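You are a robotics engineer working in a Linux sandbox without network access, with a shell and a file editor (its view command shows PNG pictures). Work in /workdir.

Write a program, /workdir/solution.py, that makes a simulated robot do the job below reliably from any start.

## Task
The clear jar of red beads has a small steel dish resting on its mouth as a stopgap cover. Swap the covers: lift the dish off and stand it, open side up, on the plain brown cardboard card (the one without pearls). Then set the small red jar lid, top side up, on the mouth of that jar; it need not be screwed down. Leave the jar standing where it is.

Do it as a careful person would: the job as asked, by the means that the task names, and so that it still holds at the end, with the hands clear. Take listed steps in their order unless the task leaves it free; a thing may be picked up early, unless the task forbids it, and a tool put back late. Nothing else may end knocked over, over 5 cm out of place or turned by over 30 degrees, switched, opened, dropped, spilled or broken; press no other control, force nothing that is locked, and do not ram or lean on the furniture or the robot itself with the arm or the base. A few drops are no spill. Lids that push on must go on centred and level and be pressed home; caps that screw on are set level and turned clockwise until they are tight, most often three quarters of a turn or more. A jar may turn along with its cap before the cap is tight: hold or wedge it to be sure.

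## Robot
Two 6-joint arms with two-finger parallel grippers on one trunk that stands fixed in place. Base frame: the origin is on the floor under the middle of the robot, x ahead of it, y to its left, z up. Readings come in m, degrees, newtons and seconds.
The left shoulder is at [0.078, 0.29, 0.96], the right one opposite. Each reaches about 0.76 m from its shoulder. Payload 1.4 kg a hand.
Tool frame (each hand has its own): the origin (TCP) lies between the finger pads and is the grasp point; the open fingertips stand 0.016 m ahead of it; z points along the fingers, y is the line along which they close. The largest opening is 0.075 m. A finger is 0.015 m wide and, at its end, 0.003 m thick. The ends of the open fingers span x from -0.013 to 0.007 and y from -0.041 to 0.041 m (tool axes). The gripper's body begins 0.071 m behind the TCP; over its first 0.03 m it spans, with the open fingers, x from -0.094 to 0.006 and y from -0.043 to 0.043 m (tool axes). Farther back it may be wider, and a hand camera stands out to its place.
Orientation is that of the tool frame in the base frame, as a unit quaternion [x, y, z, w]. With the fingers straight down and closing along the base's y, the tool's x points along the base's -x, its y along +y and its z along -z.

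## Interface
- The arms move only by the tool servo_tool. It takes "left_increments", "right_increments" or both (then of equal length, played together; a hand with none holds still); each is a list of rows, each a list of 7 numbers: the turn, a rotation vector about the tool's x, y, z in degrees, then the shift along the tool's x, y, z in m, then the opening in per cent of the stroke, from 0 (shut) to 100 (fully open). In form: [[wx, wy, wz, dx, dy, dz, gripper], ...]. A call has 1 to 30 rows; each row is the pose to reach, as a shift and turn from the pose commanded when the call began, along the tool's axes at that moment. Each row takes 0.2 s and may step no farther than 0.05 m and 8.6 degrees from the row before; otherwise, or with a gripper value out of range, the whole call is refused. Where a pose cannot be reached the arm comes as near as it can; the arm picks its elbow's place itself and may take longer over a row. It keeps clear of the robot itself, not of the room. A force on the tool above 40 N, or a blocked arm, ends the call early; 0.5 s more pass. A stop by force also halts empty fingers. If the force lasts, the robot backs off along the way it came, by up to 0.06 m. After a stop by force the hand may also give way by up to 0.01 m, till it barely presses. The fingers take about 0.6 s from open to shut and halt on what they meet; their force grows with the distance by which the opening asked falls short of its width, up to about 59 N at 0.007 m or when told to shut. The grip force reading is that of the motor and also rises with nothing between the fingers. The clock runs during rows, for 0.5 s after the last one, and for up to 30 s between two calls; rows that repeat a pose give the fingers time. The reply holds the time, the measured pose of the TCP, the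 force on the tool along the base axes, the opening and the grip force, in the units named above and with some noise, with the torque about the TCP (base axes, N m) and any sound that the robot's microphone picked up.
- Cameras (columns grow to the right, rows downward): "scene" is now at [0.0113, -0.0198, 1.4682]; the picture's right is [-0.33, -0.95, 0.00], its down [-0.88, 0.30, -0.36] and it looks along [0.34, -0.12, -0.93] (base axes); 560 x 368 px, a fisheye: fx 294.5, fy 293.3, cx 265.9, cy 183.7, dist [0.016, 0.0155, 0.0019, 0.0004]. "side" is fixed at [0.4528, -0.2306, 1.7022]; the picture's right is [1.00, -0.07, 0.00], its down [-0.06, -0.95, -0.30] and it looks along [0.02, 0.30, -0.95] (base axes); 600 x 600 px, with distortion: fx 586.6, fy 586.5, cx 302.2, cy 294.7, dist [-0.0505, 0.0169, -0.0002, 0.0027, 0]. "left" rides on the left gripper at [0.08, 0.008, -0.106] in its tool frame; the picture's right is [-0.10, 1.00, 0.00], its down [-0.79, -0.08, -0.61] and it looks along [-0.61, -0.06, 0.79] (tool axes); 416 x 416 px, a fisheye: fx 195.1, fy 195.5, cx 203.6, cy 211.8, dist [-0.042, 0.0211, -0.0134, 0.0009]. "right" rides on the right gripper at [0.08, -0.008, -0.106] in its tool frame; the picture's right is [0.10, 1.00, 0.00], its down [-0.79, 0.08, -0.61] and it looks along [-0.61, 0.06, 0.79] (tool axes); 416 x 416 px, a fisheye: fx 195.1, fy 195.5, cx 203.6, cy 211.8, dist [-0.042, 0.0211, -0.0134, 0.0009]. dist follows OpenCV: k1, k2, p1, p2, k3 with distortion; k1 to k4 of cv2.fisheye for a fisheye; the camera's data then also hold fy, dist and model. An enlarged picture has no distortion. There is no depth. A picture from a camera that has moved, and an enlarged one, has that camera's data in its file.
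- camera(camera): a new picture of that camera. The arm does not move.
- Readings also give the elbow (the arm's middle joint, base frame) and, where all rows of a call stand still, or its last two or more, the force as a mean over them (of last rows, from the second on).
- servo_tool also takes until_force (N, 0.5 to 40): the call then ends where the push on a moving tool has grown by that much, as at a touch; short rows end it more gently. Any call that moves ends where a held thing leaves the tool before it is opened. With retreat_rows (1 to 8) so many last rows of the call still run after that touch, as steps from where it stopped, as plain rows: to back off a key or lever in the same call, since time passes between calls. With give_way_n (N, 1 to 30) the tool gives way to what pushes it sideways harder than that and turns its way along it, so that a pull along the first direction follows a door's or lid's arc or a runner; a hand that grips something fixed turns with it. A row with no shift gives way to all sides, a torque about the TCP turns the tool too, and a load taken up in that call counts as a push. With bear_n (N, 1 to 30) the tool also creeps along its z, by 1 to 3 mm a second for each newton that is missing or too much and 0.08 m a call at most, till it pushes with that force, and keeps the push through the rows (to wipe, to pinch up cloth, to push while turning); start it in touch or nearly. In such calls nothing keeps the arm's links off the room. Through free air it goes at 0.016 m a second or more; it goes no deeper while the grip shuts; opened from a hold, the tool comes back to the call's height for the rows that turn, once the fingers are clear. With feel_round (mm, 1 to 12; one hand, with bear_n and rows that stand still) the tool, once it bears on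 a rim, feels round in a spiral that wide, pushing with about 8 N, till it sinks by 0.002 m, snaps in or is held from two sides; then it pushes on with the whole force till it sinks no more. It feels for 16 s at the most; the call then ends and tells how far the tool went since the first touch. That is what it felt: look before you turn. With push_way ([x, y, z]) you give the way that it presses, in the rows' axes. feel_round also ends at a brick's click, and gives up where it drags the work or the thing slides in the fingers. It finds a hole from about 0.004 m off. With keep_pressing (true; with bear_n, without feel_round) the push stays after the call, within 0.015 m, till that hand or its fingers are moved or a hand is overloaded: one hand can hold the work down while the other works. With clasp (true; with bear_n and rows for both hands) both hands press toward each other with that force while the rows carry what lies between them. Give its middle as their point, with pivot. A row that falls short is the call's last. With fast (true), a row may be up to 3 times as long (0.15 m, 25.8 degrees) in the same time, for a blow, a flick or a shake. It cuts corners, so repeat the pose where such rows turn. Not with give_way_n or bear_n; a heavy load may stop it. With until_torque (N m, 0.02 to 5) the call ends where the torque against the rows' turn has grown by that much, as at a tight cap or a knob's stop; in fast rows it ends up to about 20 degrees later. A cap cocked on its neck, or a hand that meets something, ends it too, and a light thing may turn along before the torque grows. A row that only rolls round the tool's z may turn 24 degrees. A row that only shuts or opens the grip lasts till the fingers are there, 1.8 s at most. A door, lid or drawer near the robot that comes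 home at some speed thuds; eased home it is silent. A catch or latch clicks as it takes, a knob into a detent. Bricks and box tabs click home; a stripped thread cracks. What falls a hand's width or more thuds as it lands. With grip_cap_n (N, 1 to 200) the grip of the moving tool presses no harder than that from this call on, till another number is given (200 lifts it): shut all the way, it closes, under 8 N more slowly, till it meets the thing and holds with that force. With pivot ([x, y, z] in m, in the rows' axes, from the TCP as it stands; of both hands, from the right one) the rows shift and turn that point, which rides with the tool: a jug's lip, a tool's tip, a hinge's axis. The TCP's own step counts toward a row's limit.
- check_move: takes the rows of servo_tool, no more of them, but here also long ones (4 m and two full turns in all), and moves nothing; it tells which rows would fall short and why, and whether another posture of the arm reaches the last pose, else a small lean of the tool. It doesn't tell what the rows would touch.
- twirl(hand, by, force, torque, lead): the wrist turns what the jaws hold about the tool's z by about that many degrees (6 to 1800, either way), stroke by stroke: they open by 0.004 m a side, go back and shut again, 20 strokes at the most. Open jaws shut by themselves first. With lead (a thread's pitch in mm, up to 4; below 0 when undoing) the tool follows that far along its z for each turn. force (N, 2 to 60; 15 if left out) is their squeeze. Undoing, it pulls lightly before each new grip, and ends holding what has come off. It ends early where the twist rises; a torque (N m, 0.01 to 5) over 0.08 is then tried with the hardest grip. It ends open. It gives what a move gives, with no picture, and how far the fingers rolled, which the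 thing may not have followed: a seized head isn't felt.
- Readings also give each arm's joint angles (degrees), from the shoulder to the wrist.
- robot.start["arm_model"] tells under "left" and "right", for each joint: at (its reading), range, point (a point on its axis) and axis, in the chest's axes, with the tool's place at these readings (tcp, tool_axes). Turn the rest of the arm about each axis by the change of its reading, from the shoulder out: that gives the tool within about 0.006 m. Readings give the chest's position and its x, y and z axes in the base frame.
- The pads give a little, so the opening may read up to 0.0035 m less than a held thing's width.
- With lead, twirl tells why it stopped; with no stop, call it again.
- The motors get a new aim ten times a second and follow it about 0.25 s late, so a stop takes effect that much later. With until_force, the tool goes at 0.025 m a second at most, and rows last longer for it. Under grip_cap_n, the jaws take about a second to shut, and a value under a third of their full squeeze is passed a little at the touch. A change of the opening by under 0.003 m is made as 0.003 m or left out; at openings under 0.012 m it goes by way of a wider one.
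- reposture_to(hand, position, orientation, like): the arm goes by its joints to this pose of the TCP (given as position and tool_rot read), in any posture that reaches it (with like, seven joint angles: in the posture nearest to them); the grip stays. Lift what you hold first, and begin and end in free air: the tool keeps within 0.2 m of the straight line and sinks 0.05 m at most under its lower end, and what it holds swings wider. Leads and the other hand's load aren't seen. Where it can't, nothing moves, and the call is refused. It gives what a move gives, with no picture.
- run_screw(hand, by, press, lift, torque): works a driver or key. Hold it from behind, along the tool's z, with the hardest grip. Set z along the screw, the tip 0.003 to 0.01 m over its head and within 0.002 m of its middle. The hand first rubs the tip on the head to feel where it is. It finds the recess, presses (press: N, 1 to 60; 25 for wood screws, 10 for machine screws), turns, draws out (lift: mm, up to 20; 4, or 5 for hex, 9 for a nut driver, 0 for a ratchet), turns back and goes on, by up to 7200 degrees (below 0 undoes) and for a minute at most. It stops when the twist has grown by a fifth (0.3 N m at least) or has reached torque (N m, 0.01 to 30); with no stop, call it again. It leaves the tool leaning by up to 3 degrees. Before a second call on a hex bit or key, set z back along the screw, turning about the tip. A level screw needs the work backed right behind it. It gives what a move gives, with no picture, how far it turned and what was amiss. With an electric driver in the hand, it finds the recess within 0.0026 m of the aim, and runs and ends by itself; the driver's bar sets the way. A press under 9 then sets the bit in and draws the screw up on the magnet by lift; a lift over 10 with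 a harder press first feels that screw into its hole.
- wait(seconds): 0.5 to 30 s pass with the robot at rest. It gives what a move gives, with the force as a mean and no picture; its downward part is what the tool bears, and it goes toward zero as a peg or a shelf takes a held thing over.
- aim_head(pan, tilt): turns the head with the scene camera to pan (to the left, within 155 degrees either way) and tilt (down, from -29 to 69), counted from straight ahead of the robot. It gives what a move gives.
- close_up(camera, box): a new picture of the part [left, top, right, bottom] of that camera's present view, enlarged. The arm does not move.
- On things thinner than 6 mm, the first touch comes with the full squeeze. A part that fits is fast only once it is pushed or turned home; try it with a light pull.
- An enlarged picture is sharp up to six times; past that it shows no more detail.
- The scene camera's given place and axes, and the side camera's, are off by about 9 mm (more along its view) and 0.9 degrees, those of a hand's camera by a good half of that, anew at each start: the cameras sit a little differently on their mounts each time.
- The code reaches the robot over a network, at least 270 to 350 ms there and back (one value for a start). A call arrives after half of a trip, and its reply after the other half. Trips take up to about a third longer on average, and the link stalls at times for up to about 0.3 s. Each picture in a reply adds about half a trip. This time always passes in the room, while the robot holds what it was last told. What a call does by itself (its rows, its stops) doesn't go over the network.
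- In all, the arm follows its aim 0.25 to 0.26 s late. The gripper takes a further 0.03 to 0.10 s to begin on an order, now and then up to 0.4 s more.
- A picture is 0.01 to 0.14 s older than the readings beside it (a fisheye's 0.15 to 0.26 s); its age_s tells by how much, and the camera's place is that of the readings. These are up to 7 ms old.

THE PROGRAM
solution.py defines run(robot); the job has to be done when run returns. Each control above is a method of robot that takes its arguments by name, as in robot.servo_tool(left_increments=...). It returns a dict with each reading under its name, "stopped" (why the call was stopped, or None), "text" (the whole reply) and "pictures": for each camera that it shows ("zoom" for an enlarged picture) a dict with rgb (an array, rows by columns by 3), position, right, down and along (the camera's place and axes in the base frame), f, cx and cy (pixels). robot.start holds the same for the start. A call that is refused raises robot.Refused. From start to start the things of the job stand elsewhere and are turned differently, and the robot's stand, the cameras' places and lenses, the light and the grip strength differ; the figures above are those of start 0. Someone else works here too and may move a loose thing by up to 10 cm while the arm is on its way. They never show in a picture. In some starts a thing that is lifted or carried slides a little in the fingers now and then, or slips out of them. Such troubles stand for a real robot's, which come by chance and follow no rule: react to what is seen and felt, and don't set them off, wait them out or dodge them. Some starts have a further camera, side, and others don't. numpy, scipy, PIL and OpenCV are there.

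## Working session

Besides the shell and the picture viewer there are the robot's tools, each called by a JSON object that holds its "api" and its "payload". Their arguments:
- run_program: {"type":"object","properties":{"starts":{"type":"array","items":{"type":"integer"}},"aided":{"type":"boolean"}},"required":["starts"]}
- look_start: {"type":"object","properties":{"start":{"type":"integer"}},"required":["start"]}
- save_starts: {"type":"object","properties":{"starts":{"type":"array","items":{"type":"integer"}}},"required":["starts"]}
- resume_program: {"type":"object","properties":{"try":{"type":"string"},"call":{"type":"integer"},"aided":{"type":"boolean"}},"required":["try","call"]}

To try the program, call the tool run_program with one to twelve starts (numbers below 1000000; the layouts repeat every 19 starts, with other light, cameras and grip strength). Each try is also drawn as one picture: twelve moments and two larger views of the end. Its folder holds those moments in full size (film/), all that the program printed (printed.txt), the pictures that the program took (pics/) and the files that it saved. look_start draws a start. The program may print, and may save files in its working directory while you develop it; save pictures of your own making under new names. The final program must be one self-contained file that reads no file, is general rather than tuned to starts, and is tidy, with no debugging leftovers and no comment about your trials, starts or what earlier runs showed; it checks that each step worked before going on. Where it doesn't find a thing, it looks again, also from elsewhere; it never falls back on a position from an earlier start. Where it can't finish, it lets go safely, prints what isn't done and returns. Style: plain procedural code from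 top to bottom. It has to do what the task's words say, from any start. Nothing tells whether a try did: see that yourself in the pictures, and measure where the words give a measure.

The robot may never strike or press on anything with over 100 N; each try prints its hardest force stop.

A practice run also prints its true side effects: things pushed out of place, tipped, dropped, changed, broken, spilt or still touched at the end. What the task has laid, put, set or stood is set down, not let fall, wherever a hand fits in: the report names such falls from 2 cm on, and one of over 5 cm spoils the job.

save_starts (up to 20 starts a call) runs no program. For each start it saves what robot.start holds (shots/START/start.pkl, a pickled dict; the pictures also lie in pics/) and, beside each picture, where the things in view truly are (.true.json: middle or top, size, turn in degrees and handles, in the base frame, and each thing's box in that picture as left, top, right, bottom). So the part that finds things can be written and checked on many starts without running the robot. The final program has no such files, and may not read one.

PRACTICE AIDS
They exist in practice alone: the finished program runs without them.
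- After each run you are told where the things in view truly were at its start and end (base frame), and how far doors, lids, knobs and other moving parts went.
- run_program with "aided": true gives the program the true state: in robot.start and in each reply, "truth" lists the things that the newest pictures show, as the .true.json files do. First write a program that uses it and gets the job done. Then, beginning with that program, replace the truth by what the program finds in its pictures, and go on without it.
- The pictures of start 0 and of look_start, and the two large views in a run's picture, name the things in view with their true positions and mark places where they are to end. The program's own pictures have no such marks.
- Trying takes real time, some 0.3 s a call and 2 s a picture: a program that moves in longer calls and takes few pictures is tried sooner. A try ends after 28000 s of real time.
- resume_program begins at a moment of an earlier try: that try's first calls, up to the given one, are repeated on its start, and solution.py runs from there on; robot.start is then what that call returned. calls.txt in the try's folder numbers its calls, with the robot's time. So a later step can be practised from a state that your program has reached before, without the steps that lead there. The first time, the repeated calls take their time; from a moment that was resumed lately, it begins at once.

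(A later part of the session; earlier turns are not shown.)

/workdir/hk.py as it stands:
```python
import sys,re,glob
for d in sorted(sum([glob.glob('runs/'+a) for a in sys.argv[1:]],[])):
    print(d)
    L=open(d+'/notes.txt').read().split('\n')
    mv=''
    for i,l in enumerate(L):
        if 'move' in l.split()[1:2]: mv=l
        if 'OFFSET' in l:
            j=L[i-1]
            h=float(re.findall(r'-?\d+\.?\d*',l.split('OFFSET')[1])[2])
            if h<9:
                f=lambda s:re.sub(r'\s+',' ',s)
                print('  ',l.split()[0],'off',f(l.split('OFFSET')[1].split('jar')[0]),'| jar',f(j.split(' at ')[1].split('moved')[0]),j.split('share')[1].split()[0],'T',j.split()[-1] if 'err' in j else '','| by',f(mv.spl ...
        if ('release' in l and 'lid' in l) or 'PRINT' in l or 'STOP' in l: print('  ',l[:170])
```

{"api": "run_program", "payload": {"starts": [3,23,24,27,30,31,33,34], "aided": true}}

```text
start 3: the program ran to its end; ended at 139 s after 105 calls; force stops 0; side effects: none; picture: runs/013_start3/film.png
truly, at the start (base frame, m): steel dish middle [0.481, 0.058, 0.865], turned 177.0 degrees; plain winding card middle [0.26, 0.068, 0.761], turned 126.0 degrees; jar lid middle [0.544, -0.119, 0.766], turned -45.0 degrees; red bead jar middle [0.481, 0.058, 0.804], turned 177.0 degrees; teal floss middle [0.311, 0.34, 0.761]; teal floss reel middle [0.237, 0.385, 0.786], turned -45.0 degrees; upper front lock middle [0.573, 0.265, 0.831], turned to -0.0 degrees (shut 0.0, open 80.0); front leg section middle [0.587, 0.281, 0.867], slid to -0.0 (shut 0.0, open 0.15); lower front lock middle [0.567, 0.259, 0.805], turned to -0.0 degrees (shut 0.0, open 80.0); front leg foot section middle [0.583, 0.275, 0.846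], slid to -0.0 (shut 0.0, open 0.15); front tripod leg middle [0.6, 0.294, 0.919], turned to -0.0 degrees (shut -1.0, open 16.0); front leg brace middle [0.609, 0.303, 0.846], turned to 0.0 degrees (shut -2.0, open 60.0); gold thread reel middle [0.468, 0.431, 0.786], turned -45.0 degrees; tripod middle [0.636, 0.333, 0.951], turned -45.0 degrees; tilt lock knob middle [0.616, 0.336, 1.096], turned to 0.0 degrees (shut 0.0, open 120.0); gold thread middle [0.479, 0.428, 0.76]
truly, at the end (base frame, m): steel dish middle [0.26, 0.07, 0.779], turned 161.0 degrees; plain winding card middle [0.26, 0.068, 0.761], turned 126.0 degrees; jar lid middle [0.481, 0.058, 0.848], turned -25.0 degrees; red bead jar middle [0.481, 0.058, 0.804], turned 177.0 degrees; teal floss reel middle [0.237, 0.385, 0.786], turned -45.0 degrees; winder spindle middle [0.219, 0.488, 0.784], turned to 0.0 degrees (shut 0.0, open 360.0); winder crank middle [0.16, 0.547, 0.781], turned to 0.0 degrees (shut 0.0, open 360.0); teal floss middle [0.311, 0.34, 0.761]; thimble middle [0.272, 0.612, 0.771], turned -45.0 degrees; gold thread reel middle [0.468, 0.431, 0.786], turned -45.0 degrees; gold thread middle [0.479, 0.428, 0.76]; teaspoon middle [0.307, 0.675, 0.767], turned -33.0 degrees; tilt lock knob middle [0.616, 0.336, 1.096], turned to 0.0 degrees (shut 0.0, open 120.0); front tripod leg middle [0.6, 0.294, 0.919], turned to -0.0 degrees (shut -1.0, open 16.0); left tripod leg middle [0.621, 0.388, 0.919], turned to -0.0 degrees (shut -1.0, open 16.0); front leg section middle [0.587, 0.281, 0.867], slid to -0.0 (shut 0.0, open 0.15)
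truly, parts that move: upper front lock turns from 0 (shut) to 80 (open) degrees: -0 at the start, -0 to -0 on the way, -0 at the end; front leg section slides from 0 (shut) to 150 (open) mm: -0 at the start, -0 to -0 on the way, -0 at the end; lower front lock turns from 0 (shut) to 80 (open) degrees: -0 at the start, -0 to -0 on the way, -0 at the end; front leg foot section slides from 0 (shut) to 150 (open) mm: -0 at the start, -0 to -0 on the way, -0 at the end; front tripod leg turns from -1 (shut) to 16 (open) degrees: -0 at the start, -0 to -0 on the way, -0 at the end; front leg brace turns from -2 (shut) to 60 (open) degrees: 0 at the start, 0 to 0 on the way, 0 at the end; tilt lock knob turns from 0 (shut) to 120 (open) degrees: 0 at the start, 0 to 0 on the way, 0 at the end; winder spindle turns from 0 (shut) to 360 (open) degrees: 0 at the start, 0 to 0 on the way, 0 at the end
105 Done: the dish stands on the card and the lid sits on the jar.

start 23: the program ran to its end; ended at 138 s after 105 calls; force stops 0; side effects: none; picture: runs/013_start23/film.png
truly, at the start (base frame, m): steel dish middle [0.412, 0.019, 0.865], turned -130.0 degrees; plain winding card middle [0.364, 0.2, 0.761], turned 32.0 degrees; jar lid middle [0.569, -0.145, 0.766], turned -45.0 degrees; red bead jar middle [0.412, 0.019, 0.804], turned -130.0 degrees; upper front lock middle [0.537, 0.3, 0.831], turned to -0.0 degrees (shut 0.0, open 80.0); front leg section middle [0.552, 0.316, 0.867], slid to -0.0 (shut 0.0, open 0.15); teal floss middle [0.276, 0.376, 0.761]; lower front lock middle [0.532, 0.294, 0.805], turned to -0.0 degrees (shut 0.0, open 80.0); front leg foot section middle [0.548, 0.31, 0.846], slid to -0.0 (shut 0.0, open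 0.15); front tripod leg middle [0.564, 0.329, 0.919], turned to -0.0 degrees (shut -1.0, open 16.0); teal floss reel middle [0.202, 0.421, 0.786], turned -45.0 degrees; glass bowl middle [0.619, 0.21, 0.784], turned -45.0 degrees; tripod middle [0.601, 0.368, 0.951], turned -45.0 degrees; floss strand middle [0.615, 0.095, 0.76]; tilt lock knob middle [0.581, 0.371, 1.096], turned to 0.0 degrees (shut 0.0, open 120.0); pan head middle [0.603, 0.37, 1.083], turned to -0.0 degrees (shut 0.0, open 90.0)
truly, at the end (base frame, m): steel dish middle [0.363, 0.204, 0.779], turned -107.0 degrees; plain winding card middle [0.364, 0.2, 0.761], turned 32.0 degrees; jar lid middle [0.411, 0.021, 0.848], turned -18.0 degrees; red bead jar middle [0.411, 0.021, 0.804], turned -131.0 degrees; teal floss reel middle [0.202, 0.421, 0.786], turned -45.0 degrees; winder spindle middle [0.184, 0.523, 0.784], turned to 0.0 degrees (shut 0.0, open 360.0); teal floss middle [0.276, 0.376, 0.761]; turn counter pointer middle [0.227, 0.56, 0.778], turned to 0.0 degrees (shut 0.0, open 360.0); winder crank middle [0.125, 0.582, 0.781], turned to 0.0 degrees (shut 0.0, open 360.0); gold thread reel middle [0.432, 0.466, 0.786], turned -45.0 degrees; thimble middle [0.237, 0.647, 0.771], turned -45.0 degrees; gold thread middle [0.443, 0.464, 0.76]; tilt lock knob middle [0.581, 0.371, 1.096], turned to 0.0 degrees (shut 0.0, open 120.0); front tripod leg middle [0.564, 0.329, 0.919], turned to -0.0 degrees (shut -1.0, open 16.0); front leg section middle [0.552, 0.316, 0.867], slid to -0.0 (shut 0.0, open 0.15); left tripod leg middle [0.586, 0.423, 0.919], turned to -0.0 degrees (shut -1.0, open 16.0)
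truly, parts that move: upper front lock turns from 0 (shut) to 80 (open) degrees: -0 at the start, -0 to -0 on the way, -0 at the end; front leg section slides from 0 (shut) to 150 (open) mm: -0 at the start, -0 to -0 on the way, -0 at the end; lower front lock turns from 0 (shut) to 80 (open) degrees: -0 at the start, -0 to -0 on the way, -0 at the end; front leg foot section slides from 0 (shut) to 150 (open) mm: -0 at the start, -0 to -0 on the way, -0 at the end; front tripod leg turns from -1 (shut) to 16 (open) degrees: -0 at the start, -0 to -0 on the way, -0 at the end; tilt lock knob turns from 0 (shut) to 120 (open) degrees: 0 at the start, 0 to 0 on the way, 0 at the end; pan head turns from 0 (shut) to 90 (open) degrees: -0 at the start, -0 to -0 on the way, -0 at the end; winder spindle turns from 0 (shut) to 360 (open) degrees: 0 at the start, 0 to 0 on the way, 0 at the end
105 Done: the dish stands on the card and the lid sits on the jar.

start 24: the program ran to its end; ended at 131 s after 102 calls; force stops 0; side effects: none; picture: runs/013_start24/film.png
truly, at the start (base frame, m): steel dish middle [0.53, 0.033, 0.865], turned 144.0 degrees; plain winding card middle [0.406, 0.098, 0.761], turned -143.0 degrees; jar lid middle [0.599, -0.193, 0.766], turned -45.0 degrees; red bead jar middle [0.53, 0.033, 0.804], turned 144.0 degrees; teal floss reel middle [0.307, 0.385, 0.786], turned -45.0 degrees; teal floss middle [0.382, 0.34, 0.761]; winder spindle middle [0.29, 0.488, 0.784], turned to 0.0 degrees (shut 0.0, open 360.0); upper front lock middle [0.643, 0.265, 0.831], turned to -0.0 degrees (shut 0.0, open 80.0); front tripod leg middle [0.67, 0.294, 0.919], turned to -0.0 degrees (shut -1.0, open 16.0); front leg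 section middle [0.658, 0.281, 0.867], slid to -0.0 (shut 0.0, open 0.15); front leg foot section middle [0.654, 0.275, 0.846], slid to -0.0 (shut 0.0, open 0.15); lower front lock middle [0.638, 0.259, 0.805], turned to -0.0 degrees (shut 0.0, open 80.0); gold thread reel middle [0.538, 0.431, 0.786], turned -45.0 degrees; tilt lock knob middle [0.687, 0.336, 1.096], turned to 0.0 degrees (shut 0.0, open 120.0); front leg brace middle [0.68, 0.303, 0.846], turned to 0.0 degrees (shut -2.0, open 60.0); tripod middle [0.707, 0.333, 0.951], turned -45.0 degrees
truly, at the end (base frame, m): steel dish middle [0.406, 0.1, 0.779], turned 126.0 degrees; plain winding card middle [0.406, 0.098, 0.761], turned -143.0 degrees; jar lid middle [0.529, 0.033, 0.848], turned -19.0 degrees; red bead jar middle [0.529, 0.033, 0.804], turned 143.0 degrees; teal floss reel middle [0.307, 0.385, 0.786], turned -45.0 degrees; winder spindle middle [0.29, 0.488, 0.784], turned to 0.0 degrees (shut 0.0, open 360.0); winder crank middle [0.231, 0.547, 0.781], turned to 0.0 degrees (shut 0.0, open 360.0); teal floss middle [0.382, 0.34, 0.761]; thimble middle [0.343, 0.612, 0.771], turned -45.0 degrees; gold thread reel middle [0.538, 0.431, 0.786], turned -45.0 degrees; teaspoon middle [0.378, 0.675, 0.767], turned -33.0 degrees; gold thread middle [0.549, 0.428, 0.76]
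truly, parts that move: winder spindle turns from 0 (shut) to 360 (open) degrees: 0 at the start, 0 to 0 on the way, 0 at the end; upper front lock turns from 0 (shut) to 80 (open) degrees: -0 at the start, -0 to -0 on the way, -0 at the end; front tripod leg turns from -1 (shut) to 16 (open) degrees: -0 at the start, -0 to -0 on the way, -0 at the end; front leg section slides from 0 (shut) to 150 (open) mm: -0 at the start, -0 to -0 on the way, -0 at the end; front leg foot section slides from 0 (shut) to 150 (open) mm: -0 at the start, -0 to -0 on the way, -0 at the end; lower front lock turns from 0 (shut) to 80 (open) degrees: -0 at the start, -0 to -0 on the way, -0 at the end; tilt lock knob turns from 0 (shut) to 120 (open) degrees: 0 at the start, 0 to 0 on the way, 0 at the end; front leg brace turns from -2 (shut) to 60 (open) degrees: 0 at the start, 0 to 0 on the way, 0 at the end
102 Done: the dish stands on the card and the lid sits on the jar.

start 27: the program ran to its end; ended at 138 s after 104 calls; force stops 0; side effects: none; picture: runs/013_start27/film.png
truly, at the start (base frame, m): steel dish middle [0.532, -0.085, 0.865], turned 102.0 degrees; plain winding card middle [0.474, 0.19, 0.761], turned 69.0 degrees; jar lid middle [0.68, -0.185, 0.766], turned -45.0 degrees; red bead jar middle [0.532, -0.085, 0.804], turned 102.0 degrees; teal floss middle [0.382, 0.34, 0.761]; teal floss reel middle [0.307, 0.385, 0.786], turned -45.0 degrees; upper front lock middle [0.643, 0.265, 0.831], turned to -0.0 degrees (shut 0.0, open 80.0); lower front lock middle [0.638, 0.259, 0.805], turned to -0.0 degrees (shut 0.0, open 80.0); front leg section middle [0.658, 0.281, 0.867], slid to -0.0 (shut 0.0, open 0.15); front leg foot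 section middle [0.654, 0.275, 0.846], slid to -0.0 (shut 0.0, open 0.15); front tripod leg middle [0.67, 0.294, 0.919], turned to -0.0 degrees (shut -1.0, open 16.0); winder spindle middle [0.29, 0.488, 0.784], turned to 0.0 degrees (shut 0.0, open 360.0); front leg brace middle [0.68, 0.303, 0.846], turned to 0.0 degrees (shut -2.0, open 60.0); gold thread reel middle [0.538, 0.431, 0.786], turned -45.0 degrees; tilt lock knob middle [0.687, 0.336, 1.096], turned to 0.0 degrees (shut 0.0, open 120.0); gold thread middle [0.549, 0.428, 0.76]
truly, at the end (base frame, m): steel dish middle [0.477, 0.188, 0.779], turned 116.0 degrees; plain winding card middle [0.474, 0.19, 0.761], turned 69.0 degrees; jar lid middle [0.533, -0.086, 0.848], turned -31.0 degrees; red bead jar middle [0.533, -0.086, 0.804], turned 102.0 degrees; teal floss reel middle [0.307, 0.385, 0.786], turned -45.0 degrees; winder spindle middle [0.29, 0.488, 0.784], turned to 0.0 degrees (shut 0.0, open 360.0); winder crank middle [0.231, 0.547, 0.781], turned to 0.0 degrees (shut 0.0, open 360.0); teal floss middle [0.382, 0.34, 0.761]; thimble middle [0.343, 0.612, 0.771], turned -45.0 degrees; gold thread reel middle [0.538, 0.431, 0.786], turned -45.0 degrees; teaspoon middle [0.378, 0.675, 0.767], turned -33.0 degrees; gold thread middle [0.549, 0.428, 0.76]
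truly, parts that move: upper front lock turns from 0 (shut) to 80 (open) degrees: -0 at the start, -0 to -0 on the way, -0 at the end; lower front lock turns from 0 (shut) to 80 (open) degrees: -0 at the start, -0 to -0 on the way, -0 at the end; front leg section slides from 0 (shut) to 150 (open) mm: -0 at the start, -0 to -0 on the way, -0 at the end; front leg foot section slides from 0 (shut) to 150 (open) mm: -0 at the start, -0 to -0 on the way, -0 at the end; front tripod leg turns from -1 (shut) to 16 (open) degrees: -0 at the start, -0 to -0 on the way, -0 at the end; winder spindle turns from 0 (shut) to 360 (open) degrees: 0 at the start, 0 to 0 on the way, 0 at the end; front leg brace turns from -2 (shut) to 60 (open) degrees: 0 at the start, 0 to 0 on the way, 0 at the end; tilt lock knob turns from 0 (shut) to 120 (open) degrees: 0 at the start, 0 to 0 on the way, 0 at the end
104 Done: the dish stands on the card and the lid sits on the jar.

start 30: the program ran to its end; ended at 124 s after 102 calls; force stops 0; side effects: none; picture: runs/013_start30/film.png
truly, at the start (base frame, m): steel dish middle [0.399, 0.034, 0.865], turned 63.0 degrees; plain winding card middle [0.333, 0.182, 0.761], turned -151.0 degrees; jar lid middle [0.56, -0.136, 0.766], turned -45.0 degrees; red bead jar middle [0.399, 0.034, 0.804], turned 63.0 degrees; front tripod leg middle [0.564, 0.329, 0.919], turned to -0.0 degrees (shut -1.0, open 16.0); teal floss middle [0.276, 0.376, 0.761]; front leg section middle [0.552, 0.316, 0.867], slid to -0.0 (shut 0.0, open 0.15); upper front lock middle [0.537, 0.3, 0.831], turned to -0.0 degrees (shut 0.0, open 80.0); front leg foot section middle [0.548, 0.31, 0.846], slid to -0.0 (shut 0.0, open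 0.15); lower front lock middle [0.532, 0.294, 0.805], turned to -0.0 degrees (shut 0.0, open 80.0); tilt lock knob middle [0.581, 0.371, 1.096], turned to 0.0 degrees (shut 0.0, open 120.0); teal floss reel middle [0.202, 0.421, 0.786], turned -45.0 degrees; tripod middle [0.601, 0.368, 0.951], turned -45.0 degrees; front leg brace middle [0.574, 0.338, 0.846], turned to 0.0 degrees (shut -2.0, open 60.0); pan head middle [0.603, 0.37, 1.083], turned to -0.0 degrees (shut 0.0, open 90.0); tilt handle middle [0.605, 0.392, 1.11], turned to -0.0 degrees (shut 0.0, open 75.0)
truly, at the end (base frame, m): steel dish middle [0.332, 0.184, 0.779], turned 81.0 degrees; plain winding card middle [0.333, 0.182, 0.761], turned -151.0 degrees; jar lid middle [0.4, 0.035, 0.848], turned -19.0 degrees; red bead jar middle [0.4, 0.035, 0.804], turned 64.0 degrees; teal floss reel middle [0.202, 0.421, 0.786], turned -45.0 degrees; winder spindle middle [0.184, 0.523, 0.784], turned to 0.0 degrees (shut 0.0, open 360.0); teal floss middle [0.276, 0.376, 0.761]; winder crank middle [0.125, 0.582, 0.781], turned to 0.0 degrees (shut 0.0, open 360.0); gold thread reel middle [0.432, 0.466, 0.786], turned -45.0 degrees; thimble middle [0.237, 0.647, 0.771], turned -45.0 degrees; gold thread middle [0.443, 0.464, 0.76]; tilt lock knob middle [0.581, 0.371, 1.096], turned to 0.0 degrees (shut 0.0, open 120.0); front tripod leg middle [0.564, 0.329, 0.919], turned to -0.0 degrees (shut -1.0, open 16.0); teaspoon middle [0.272, 0.711, 0.767], turned -33.0 degrees; left tripod leg middle [0.586, 0.423, 0.919], turned to -0.0 degrees (shut -1.0, open 16.0); front leg section middle [0.552, 0.316, 0.867], slid to -0.0 (shut 0.0, open 0.15)
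truly, parts that move: front tripod leg turns from -1 (shut) to 16 (open) degrees: -0 at the start, -0 to -0 on the way, -0 at the end; front leg section slides from 0 (shut) to 150 (open) mm: -0 at the start, -0 to -0 on the way, -0 at the end; upper front lock turns from 0 (shut) to 80 (open) degrees: -0 at the start, -0 to -0 on the way, -0 at the end; front leg foot section slides from 0 (shut) to 150 (open) mm: -0 at the start, -0 to -0 on the way, -0 at the end; lower front lock turns from 0 (shut) to 80 (open) degrees: -0 at the start, -0 to -0 on the way, -0 at the end; tilt lock knob turns from 0 (shut) to 120 (open) degrees: 0 at the start, 0 to 0 on the way, 0 at the end; front leg brace turns from -2 (shut) to 60 (open) degrees: 0 at the start, 0 to 0 on the way, 0 at the end; pan head turns from 0 (shut) to 90 (open) degrees: -0 at the start, -0 to -0 on the way, -0 at the end
102 Done: the dish stands on the card and the lid sits on the jar.

start 31: the program ran to its end; ended at 137 s after 109 calls; force stops 0; side effects: none; picture: runs/013_start31/film.png
truly, at the start (base frame, m): steel dish middle [0.465, -0.04, 0.865], turned 28.0 degrees; plain winding card middle [0.412, 0.281, 0.761], turned -121.0 degrees; jar lid middle [0.551, -0.056, 0.766], turned -45.0 degrees; red bead jar middle [0.465, -0.04, 0.804], turned 28.0 degrees; teal floss middle [0.311, 0.411, 0.761]; upper front lock middle [0.573, 0.335, 0.831], turned to -0.0 degrees (shut 0.0, open 80.0); lower front lock middle [0.567, 0.329, 0.805], turned to -0.0 degrees (shut 0.0, open 80.0); teal floss reel middle [0.237, 0.456, 0.786], turned -45.0 degrees; front leg section middle [0.587, 0.352, 0.867], slid to -0.0 (shut 0.0, open 0.15); front leg foot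 section middle [0.583, 0.346, 0.846], slid to -0.0 (shut 0.0, open 0.15); front tripod leg middle [0.6, 0.365, 0.919], turned to -0.0 degrees (shut -1.0, open 16.0); front leg brace middle [0.609, 0.374, 0.846], turned to 0.0 degrees (shut -2.0, open 60.0); glass bowl middle [0.655, 0.246, 0.784], turned -45.0 degrees; tripod middle [0.636, 0.403, 0.951], turned -45.0 degrees; tilt lock knob middle [0.616, 0.407, 1.096], turned to 0.0 degrees (shut 0.0, open 120.0); tassel floss middle [0.667, 0.106, 0.763]
truly, at the end (base frame, m): steel dish middle [0.415, 0.282, 0.779], turned 66.0 degrees; plain winding card middle [0.412, 0.281, 0.761], turned -121.0 degrees; jar lid middle [0.463, -0.041, 0.848], turned -50.0 degrees; red bead jar middle [0.463, -0.041, 0.804], turned 27.0 degrees; teal floss reel middle [0.237, 0.456, 0.786], turned -45.0 degrees; teal floss middle [0.311, 0.411, 0.761]; winder spindle middle [0.219, 0.559, 0.784], turned to 0.0 degrees (shut 0.0, open 360.0); winder crank middle [0.16, 0.618, 0.781], turned to 0.0 degrees (shut 0.0, open 360.0); gold thread reel middle [0.468, 0.502, 0.786], turned -45.0 degrees; thimble middle [0.272, 0.682, 0.771], turned -45.0 degrees; gold thread middle [0.479, 0.499, 0.76]; front tripod leg middle [0.6, 0.365, 0.919], turned to -0.0 degrees (shut -1.0, open 16.0); tilt lock knob middle [0.616, 0.407, 1.096], turned to 0.0 degrees (shut 0.0, open 120.0); front leg section middle [0.587, 0.352, 0.867], slid to -0.0 (shut 0.0, open 0.15); upper front lock middle [0.573, 0.335, 0.831], turned to -0.0 degrees (shut 0.0, open 80.0); front leg foot section middle [0.583, 0.346, 0.846], slid to -0.0 (shut 0.0, open 0.15)
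truly, parts that move: upper front lock turns from 0 (shut) to 80 (open) degrees: -0 at the start, -0 to -0 on the way, -0 at the end; lower front lock turns from 0 (shut) to 80 (open) degrees: -0 at the start, -0 to -0 on the way, -0 at the end; front leg section slides from 0 (shut) to 150 (open) mm: -0 at the start, -0 to -0 on the way, -0 at the end; front leg foot section slides from 0 (shut) to 150 (open) mm: -0 at the start, -0 to -0 on the way, -0 at the end; front tripod leg turns from -1 (shut) to 16 (open) degrees: -0 at the start, -0 to -0 on the way, -0 at the end; front leg brace turns from -2 (shut) to 60 (open) degrees: 0 at the start, 0 to 0 on the way, 0 at the end; tilt lock knob turns from 0 (shut) to 120 (open) degrees: 0 at the start, 0 to 0 on the way, 0 at the end; winder spindle turns from 0 (shut) to 360 (open) degrees: 0 at the start, 0 to 0 on the way, 0 at the end
109 Done: the dish stands on the card and the lid sits on the jar.

start 33: the program ran to its end; ended at 132 s after 106 calls; force stops 0; side effects: none; picture: runs/013_start33/film.png
truly, at the start (base frame, m): steel dish middle [0.453, 0.084, 0.865], turned 168.0 degrees; plain winding card middle [0.319, 0.248, 0.761], turned -86.0 degrees; jar lid middle [0.578, -0.012, 0.766], turned -45.0 degrees; red bead jar middle [0.453, 0.084, 0.804], turned 168.0 degrees; teal floss middle [0.347, 0.447, 0.761]; teal floss reel middle [0.272, 0.492, 0.786], turned -45.0 degrees; upper front lock middle [0.608, 0.371, 0.831], turned to -0.0 degrees (shut 0.0, open 80.0); lower front lock middle [0.603, 0.365, 0.805], turned to -0.0 degrees (shut 0.0, open 80.0); front leg section middle [0.623, 0.387, 0.867], slid to -0.0 (shut 0.0, open 0.15); front leg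 foot section middle [0.618, 0.381, 0.846], slid to -0.0 (shut 0.0, open 0.15); front tripod leg middle [0.635, 0.4, 0.919], turned to -0.0 degrees (shut -1.0, open 16.0); front leg brace middle [0.644, 0.409, 0.846], turned to 0.0 degrees (shut -2.0, open 60.0); gold thread reel middle [0.503, 0.537, 0.786], turned -45.0 degrees; tripod middle [0.672, 0.439, 0.951], turned -45.0 degrees; tilt lock knob middle [0.652, 0.442, 1.096], turned to 0.0 degrees (shut 0.0, open 120.0); glass bowl middle [0.69, 0.281, 0.784], turned -45.0 degrees
truly, at the end (base frame, m): steel dish middle [0.318, 0.25, 0.779], turned -169.0 degrees; plain winding card middle [0.319, 0.248, 0.761], turned -86.0 degrees; jar lid middle [0.455, 0.086, 0.848], turned -31.0 degrees; red bead jar middle [0.455, 0.086, 0.804], turned 167.0 degrees; teal floss reel middle [0.272, 0.492, 0.786], turned -45.0 degrees; teal floss middle [0.347, 0.447, 0.761]; winder spindle middle [0.254, 0.594, 0.784], turned to 0.0 degrees (shut 0.0, open 360.0); winder crank middle [0.195, 0.653, 0.781], turned to 0.0 degrees (shut 0.0, open 360.0); gold thread reel middle [0.503, 0.537, 0.786], turned -45.0 degrees; thimble middle [0.307, 0.718, 0.771], turned -45.0 degrees; gold thread middle [0.514, 0.534, 0.76]; front tripod leg middle [0.635, 0.4, 0.919], turned to -0.0 degrees (shut -1.0, open 16.0); front leg section middle [0.623, 0.387, 0.867], slid to -0.0 (shut 0.0, open 0.15); upper front lock middle [0.608, 0.371, 0.831], turned to -0.0 degrees (shut 0.0, open 80.0); tilt lock knob middle [0.652, 0.442, 1.096], turned to 0.0 degrees (shut 0.0, open 120.0); front leg foot section middle [0.618, 0.381, 0.846], slid to -0.0 (shut 0.0, open 0.15)
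truly, parts that move: upper front lock turns from 0 (shut) to 80 (open) degrees: -0 at the start, -0 to -0 on the way, -0 at the end; lower front lock turns from 0 (shut) to 80 (open) degrees: -0 at the start, -0 to -0 on the way, -0 at the end; front leg section slides from 0 (shut) to 150 (open) mm: -0 at the start, -0 to -0 on the way, -0 at the end; front leg foot section slides from 0 (shut) to 150 (open) mm: -0 at the start, -0 to -0 on the way, -0 at the end; front tripod leg turns from -1 (shut) to 16 (open) degrees: -0 at the start, -0 to -0 on the way, -0 at the end; front leg brace turns from -2 (shut) to 60 (open) degrees: 0 at the start, 0 to 0 on the way, 0 at the end; tilt lock knob turns from 0 (shut) to 120 (open) degrees: 0 at the start, 0 to 0 on the way, 0 at the end; winder spindle turns from 0 (shut) to 360 (open) degrees: 0 at the start, 0 to 0 on the way, 0 at the end
106 Done: the dish stands on the card and the lid sits on the jar.

start 34: the program ran to its end; ended at 140 s after 108 calls; force stops 0; side effects: none; picture: runs/013_start34/film.png
truly, at the start (base frame, m): steel dish middle [0.509, -0.059, 0.865], turned 167.0 degrees; plain winding card middle [0.436, 0.021, 0.761], turned -52.0 degrees; jar lid middle [0.627, -0.203, 0.766], turned -45.0 degrees; red bead jar middle [0.509, -0.059, 0.804], turned 167.0 degrees; teal floss middle [0.311, 0.34, 0.761]; teal floss reel middle [0.237, 0.385, 0.786], turned -45.0 degrees; upper front lock middle [0.573, 0.264, 0.831], turned to -0.0 degrees (shut 0.0, open 80.0); lower front lock middle [0.567, 0.258, 0.805], turned to -0.0 degrees (shut 0.0, open 80.0); front leg foot section middle [0.583, 0.275, 0.846], slid to -0.0 (shut 0.0, open 0.15); front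 leg section middle [0.587, 0.281, 0.867], slid to -0.0 (shut 0.0, open 0.15); front tripod leg middle [0.6, 0.294, 0.919], turned to -0.0 degrees (shut -1.0, open 16.0); front leg brace middle [0.609, 0.303, 0.846], turned to 0.0 degrees (shut -2.0, open 60.0); glass bowl middle [0.655, 0.175, 0.784], turned -45.0 degrees; gold thread reel middle [0.468, 0.431, 0.786], turned -45.0 degrees
truly, at the end (base frame, m): steel dish middle [0.439, 0.023, 0.779], turned -179.0 degrees; plain winding card middle [0.436, 0.021, 0.761], turned -52.0 degrees; jar lid middle [0.51, -0.058, 0.848], turned -27.0 degrees; red bead jar middle [0.51, -0.058, 0.804], turned 167.0 degrees; teal floss reel middle [0.237, 0.385, 0.786], turned -45.0 degrees; winder spindle middle [0.219, 0.488, 0.784], turned to 0.0 degrees (shut 0.0, open 360.0); winder crank middle [0.16, 0.547, 0.781], turned to 0.0 degrees (shut 0.0, open 360.0); teal floss middle [0.311, 0.34, 0.761]; thimble middle [0.272, 0.612, 0.771], turned -45.0 degrees; gold thread reel middle [0.468, 0.431, 0.786], turned -45.0 degrees; gold thread middle [0.479, 0.428, 0.76]; teaspoon middle [0.308, 0.675, 0.767], turned -33.0 degrees; tilt lock knob middle [0.616, 0.336, 1.096], turned to 0.0 degrees (shut 0.0, open 120.0); front tripod leg middle [0.6, 0.294, 0.919], turned to -0.0 degrees (shut -1.0, open 16.0); left tripod leg middle [0.622, 0.388, 0.919], turned to -0.0 degrees (shut -1.0, open 16.0); front leg section middle [0.587, 0.281, 0.867], slid to -0.0 (shut 0.0, open 0.15)
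truly, parts that move: upper front lock turns from 0 (shut) to 80 (open) degrees: -0 at the start, -0 to -0 on the way, -0 at the end; lower front lock turns from 0 (shut) to 80 (open) degrees: -0 at the start, -0 to -0 on the way, -0 at the end; front leg foot section slides from 0 (shut) to 150 (open) mm: -0 at the start, -0 to -0 on the way, -0 at the end; front leg section slides from 0 (shut) to 150 (open) mm: -0 at the start, -0 to -0 on the way, -0 at the end; front tripod leg turns from -1 (shut) to 16 (open) degrees: -0 at the start, -0 to -0 on the way, -0 at the end; front leg brace turns from -2 (shut) to 60 (open) degrees: 0 at the start, 0 to 0 on the way, 0 at the end; winder spindle turns from 0 (shut) to 360 (open) degrees: 0 at the start, 0 to 0 on the way, 0 at the end; winder crank turns from 0 (shut) to 360 (open) degrees: 0 at the start, 0 to 0 on the way, 0 at the end
108 Done: the dish stands on the card and the lid sits on the jar.
```

```bash
cd /workdir && ls runs | tail -10 && python hk.py '013_*' | cut -c1-150 | head -80; cp core.py solution.py; cp core.py core_v2.py
```

```text
012_start3
012_start6
013_start23
013_start24
013_start27
013_start3
013_start30
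013_start31
013_start33
013_start34
runs/013_start23
   90 off  [-3.1 0.8 5.8] lid tilt [-6.1 -0.1]  | jar [415.4 20.7 847.9]  0.97 T 0 | by [ 0.5 -0.5 -4.7] lead [-0.3 -0.9 -6.2] 
   92 off  [-2.1 0.9 2.5] lid tilt [-5.9 -0. ]  | jar [415.5 20.7 848. ]  0.94 T 0 | by [ 1.9 0.8 -4. ] lead [-0.3 -1.3 -5.9] 
   94 off  [-0.8 0.9 -0.3] lid tilt [-5.7 0.3]  | jar [415.5 20. 848.7]  0.94 T 0 | by [ 1.7 0.2 -2.8] lead [-0.8 -1.7 -6.8] 
   96 off  [ 0.1 1. -3.7] lid tilt [-5.1 0. ]  | jar [415.4 19.6 848.9]  0.95 T 0 | by [ 1.2 0.4 -3.6] lead [-0.7 -2.1 -6.9] 
   98 off  [ 0.9 -0.1 -5.7] lid tilt [-5.4 0.7]  | jar [414.7 20.4 849.5]  0.95 T 0 | by [ 1. 0.2 -2.2] lead [-1.2 -2.8 -8.1] 
   105 PRINT Done: the dish stands on the card and the lid sits on the jar.
runs/013_start24
   87 off  [-2.9 1.6 4.8] lid tilt [-6.2 -0.2]  | jar [532.2 42.7 856.9]  0.97 T 0 | by [-1.4 -0.6 -7.5] lead [ 0.1 -1.7 -6.5] 
   89 off  [-1.3 -0.3 5.1] lid tilt [-6.5 -0.2]  | jar [532.2 42.7 856.6]  0.94 T 0 | by [ 2.6 -0.5 0.9] lead [-1. -1.3 -9.6] 
   91 off  [-1.8 -0.5 1.6] lid tilt [-6.1 -0. ]  | jar [531.6 42.8 856.6]  0.95 T 0 | by [-0.3 0.5 -2.2] lead [-1. -1.4 -9.7] 
   93 off  [-0.7 -0.4 -3.6] lid tilt [-5.1 -0.2]  | jar [530.5 42.6 857.3]  0.91 T 0 | by [ 0.5 0.5 -3.1] lead [-1.5 -0.9 -8.2] 
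   95 off  [ 1. 0.1 -6. ] lid tilt [-4.8 0. ]  | jar [529.7 41.1 857.6]  0.92 T 0 | by [ 0.7 0.4 -1.1] lead [-0.8 -0.2 -8.8] 
   102 PRINT Done: the dish stands on the card and the lid sits on the jar.
runs/013_start27
   89 off  [-2.8 -0.7 7.6] lid tilt [-5.9 0.3]  | jar [538.3 -89.2 839.7]  0.94 T 0 | by [ 0.6 0.5 -5.8] lead [ 0.5 0.4 -5.4] 
   91 off  [-2.5 -0.7 4.7] lid tilt [-5.7 0.4]  | jar [538. -88.9 840.1]  0.92 T 0 | by [ 0.4 0.1 -2.5] lead [ 0.5 1.2 -5.6] 
   93 off  [-2.5 -0.7 0.5] lid tilt [-5.5 0.4]  | jar [538.8 -88.5 839.8]  0.83 T 0 | by [ 1. 0.5 -4.3] lead [ 0.2 1. -4.4] 
   95 off  [-1.1 -0.6 -1.5] lid tilt [-5.7 0.4]  | jar [538.5 -88.5 840.2]  0.81 T 0 | by [ 1.2 0.6 -2. ] lead [ 0.2 1.4 -5.2] 
   97 off  [-0.7 0. -4.4] lid tilt [-6. 0.2]  | jar [538.7 -88.8 840.3]  0.75 T 0 | by [ 0.9 0.3 -2.8] lead [-0.2 1.4 -5.6] 
   104 PRINT Done: the dish stands on the card and the lid sits on the jar.
runs/013_start3
   84 off  [ 0.1 -0.5 8.9] lid tilt [-6. 0.]  | jar [480. 74.7 864.5]  0.97 T 0 | by [ 1.7 1.1 -8.1] lead [0.3 1.5 7.5] 
   86 off  [-1.7 0.4 5.1] lid tilt [-6.2 -0.1]  | jar [479.6 74.6 864.7]  0.92 T 0 | by [-1.5 -0.4 -3.9] lead [1.2 1.4 7.3] 
   88 off  [-1.4 0.5 3.8] lid tilt [-6.3 -0.1]  | jar [479.6 74.6 864.9]  0.92 T 0 | by [ 0.7 0.2 -1.6] lead [1.5 1. 5.7] 
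   90 off  [-0.6 0.4 2. ] lid tilt [-6.7 0. ]  | jar [479.8 73.8 864.9]  0.89 T 0 | by [ 1.5 -0.1 -2.2] lead [0.5 0.6 4.4] 
   92 off  [-0.4 0.5 2.3] lid tilt [-8.4 0.3]  | jar [481.4 74.4 864.8]  0.91 T 1 | by [2. 0.6 0.1] lead [-1.4 -0.7 1. ] 
   94 off  [-0.4 0.5 2.2] lid tilt [-8.1 0.6]  | jar [480.1 74.3 864.9]  0.90 T 0 | by [-0.6 -0.3 -0.4] lead [-1.7 -1.3 -1.9] 
   96 off  [-0.4 0.3 2.5] lid tilt [-9.7 0.7]  | jar [481.6 74.5 865.2]  0.84 T 1 | by [ 3. -0.7 -0. ] lead [-4.5 -1.5 -5.2] 
   98 off  [-0.6 0. -3.8] lid tilt [-8.3 0.5]  | jar [479.1 73.6 866.3]  0.94 T 1 | by [-1.5 -0.9 -5.3] lead [-3.5 -2.6 -3.5] 
   105 PRINT Done: the dish stands on the card and the lid sits on the jar.
runs/013_start30
   87 off  [-2.1 -0.4 8.3] lid tilt [-5.9 -0.1]  | jar [403.4 41.8 851.4]  0.97 T 0 | by [ 0.9 1.5 -4.4] lead [-0.6 0.4 -6. ] 
   89 off  [-1.4 -0.4 5.3] lid tilt [-6. -0.1]  | jar [403.3 41.7 851.4]  0.95 T 0 | by [ 0.4 0.7 -2.6] lead [-1. 0.2 -6.5] 
   91 off  [-2. -0.4 0.5] lid tilt [-5.5 -0.3]  | jar [402.9 41.5 851.7]  0.97 T 0 | by [-0.7 -0.1 -4.2] lead [-0.5 0.4 -4.9] 
   93 off  [-0.7 -0.3 -2.2] lid tilt [-5.2 -0.2]  | jar [402.7 41.1 852.2]  0.97 T 0 | by [ 0.4 1.2 -1.9] lead [ 0. 0.3 -5.6] 
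   95 off  [ 2. -0.3 -5.8] lid tilt [-4.4 0.3]  | jar [401.7 40.2 853. ]  0.94 T 0 | by [ 1.2 1.2 -2.1] lead [-1.1 0.1 -6.2] 
   102 PRINT Done: the dish stands on the card and the lid sits on the jar.
runs/013_start31
   96 off  [-2.8 0.5 5.8] lid tilt [-5.4 -0.1]  | jar [465.2 -33.1 852.4]  1.00 T 0 | by [-0.6 -0.5 -3.9] lead [-0.5 -1.1 -7.4] 
   98 off  [-1.3 0.5 2.3] lid tilt [-5.3 -0.2]  | jar [465.4 -34. 852.4]  1.00 T 0 | by [ 1.8 -0.6 -3.8] lead [-1.1 -0.4 -7.2] 
   100 off  [-1.7 0.5 -1. ] lid tilt [-4.9 -0.2]  | jar [465.4 -34.1 852.7]  1.00 T 0 | by [ 0.4 -0.7 -3.9] lead [-1.2 -0.6 -6.7] 
   102 off  [-0.8 0.4 -5.1] lid tilt [-4.3 -0. ]  | jar [464.7 -34.8 853.2]  0.98 T 0 | by [ 0.9 -0.2 -4.3] lead [-0.6 -0.5 -6.3] 
   109 PRINT Done: the dish stands on the card and the lid sits on the jar.
runs/013_start33
   87 off  [-3. -0.5 7.9] lid tilt [-5.6 -0.1]  | jar [454.6 91.8 856.8]  0.88 T 0 | by [-0.2 0.4 -8.6] lead [ 1.4 1.6 -2.8] 
   89 off  [-2.6 -0.4 4.1] lid tilt [-5.3 -0. ]  | jar [454.4 91.5 857. ]  0.90 T 0 | by [ 0.5 1. -3. ] lead [ 1.8 1.8 -2.2] 
   91 off  [-1.6 -0.2 2.5] lid tilt [-5.4 -0.1]  | jar [454.7 91.7 856.9]  0.90 T 0 | by [ 1.4 1.9 -1.2] lead [ 1.1 1.4 -3.4] 
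   93 off  [-0.5 0. 0.1] lid tilt [-5.5 -0.1]  | jar [454.6 91.8 857. ]  0.88 T 0 | by [ 0.8 1.6 -1.5] lead [ 0.6 0.3 -4.4] 
   95 off  [-1.1 0.1 -0.5] lid tilt [-6. -0.3]  | jar [455.4 92.6 857.1]  0.89 T 1 | by [0.6 1. 0. ] lead [ 0.3 -0.1 -6.6] 
   97 off  [-3.4 0.3 -3.4] lid tilt [-5.2 -0.3]  | jar [456.8 93.5 857. ]  0.85 T 0 | by [ 0.9 0.9 -2.8] lead [-0.3 -0.4 -6.3] 
   99 off  [-1.7 0.1 -4.2] lid tilt [-6.1 -0.3]  | jar [457.3 93.3 857.1]  0.85 T 0 | by [1.6 1.1 0.1] lead [-1.6 -1.5 -8.9] 
   106 PRINT Done: the dish stands on the card and the lid sits on the jar.
runs/013_start34
   93 off  [-2. 0.7 6. ] lid tilt [-6.1 0. ]  | jar [515. -57.4 846.1]  0.95 T 0 | by [ 1. -0.7 -5.9] lead [-0.9 -0.2 -5.6] 
   95 off  [-1.8 0.6 3.2] lid tilt [-6.2 -0. ]  | jar [514.6 -57.9 846.4]  0.90 T 0 | by [ 0.5 -0.7 -2.7] lead [-0.9 -0.7 -6. ] 
   97 off  [-1.6 0.5 0.7] lid tilt [-6.2 -0.1]  | jar [514.8 -57.5 846.5]  0.92 T 0 | by [ 0.9 0. -3. ] lead [-1.2 -1.4 -6. ] 
   99 off  [-1.1 0.6 -2.3] lid tilt [-6.2 -0.1]  | jar [515. -57.7 846.3]  0.89 T 0 | by [ 1. 0.2 -3.4] lead [-1. -1.6 -6.2] 
   101 off  [-1.6 -0.1 -4.7] lid tilt [-5.9 0.2]  | jar [516.2 -56.1 846.3]  0.86 T 0 | by [ 1.3 0.2 -2.7] lead [-1.3 -1.6 -6.7] 
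   108 PRINT Done: the dish stands on the card and the lid sits on the jar.
```

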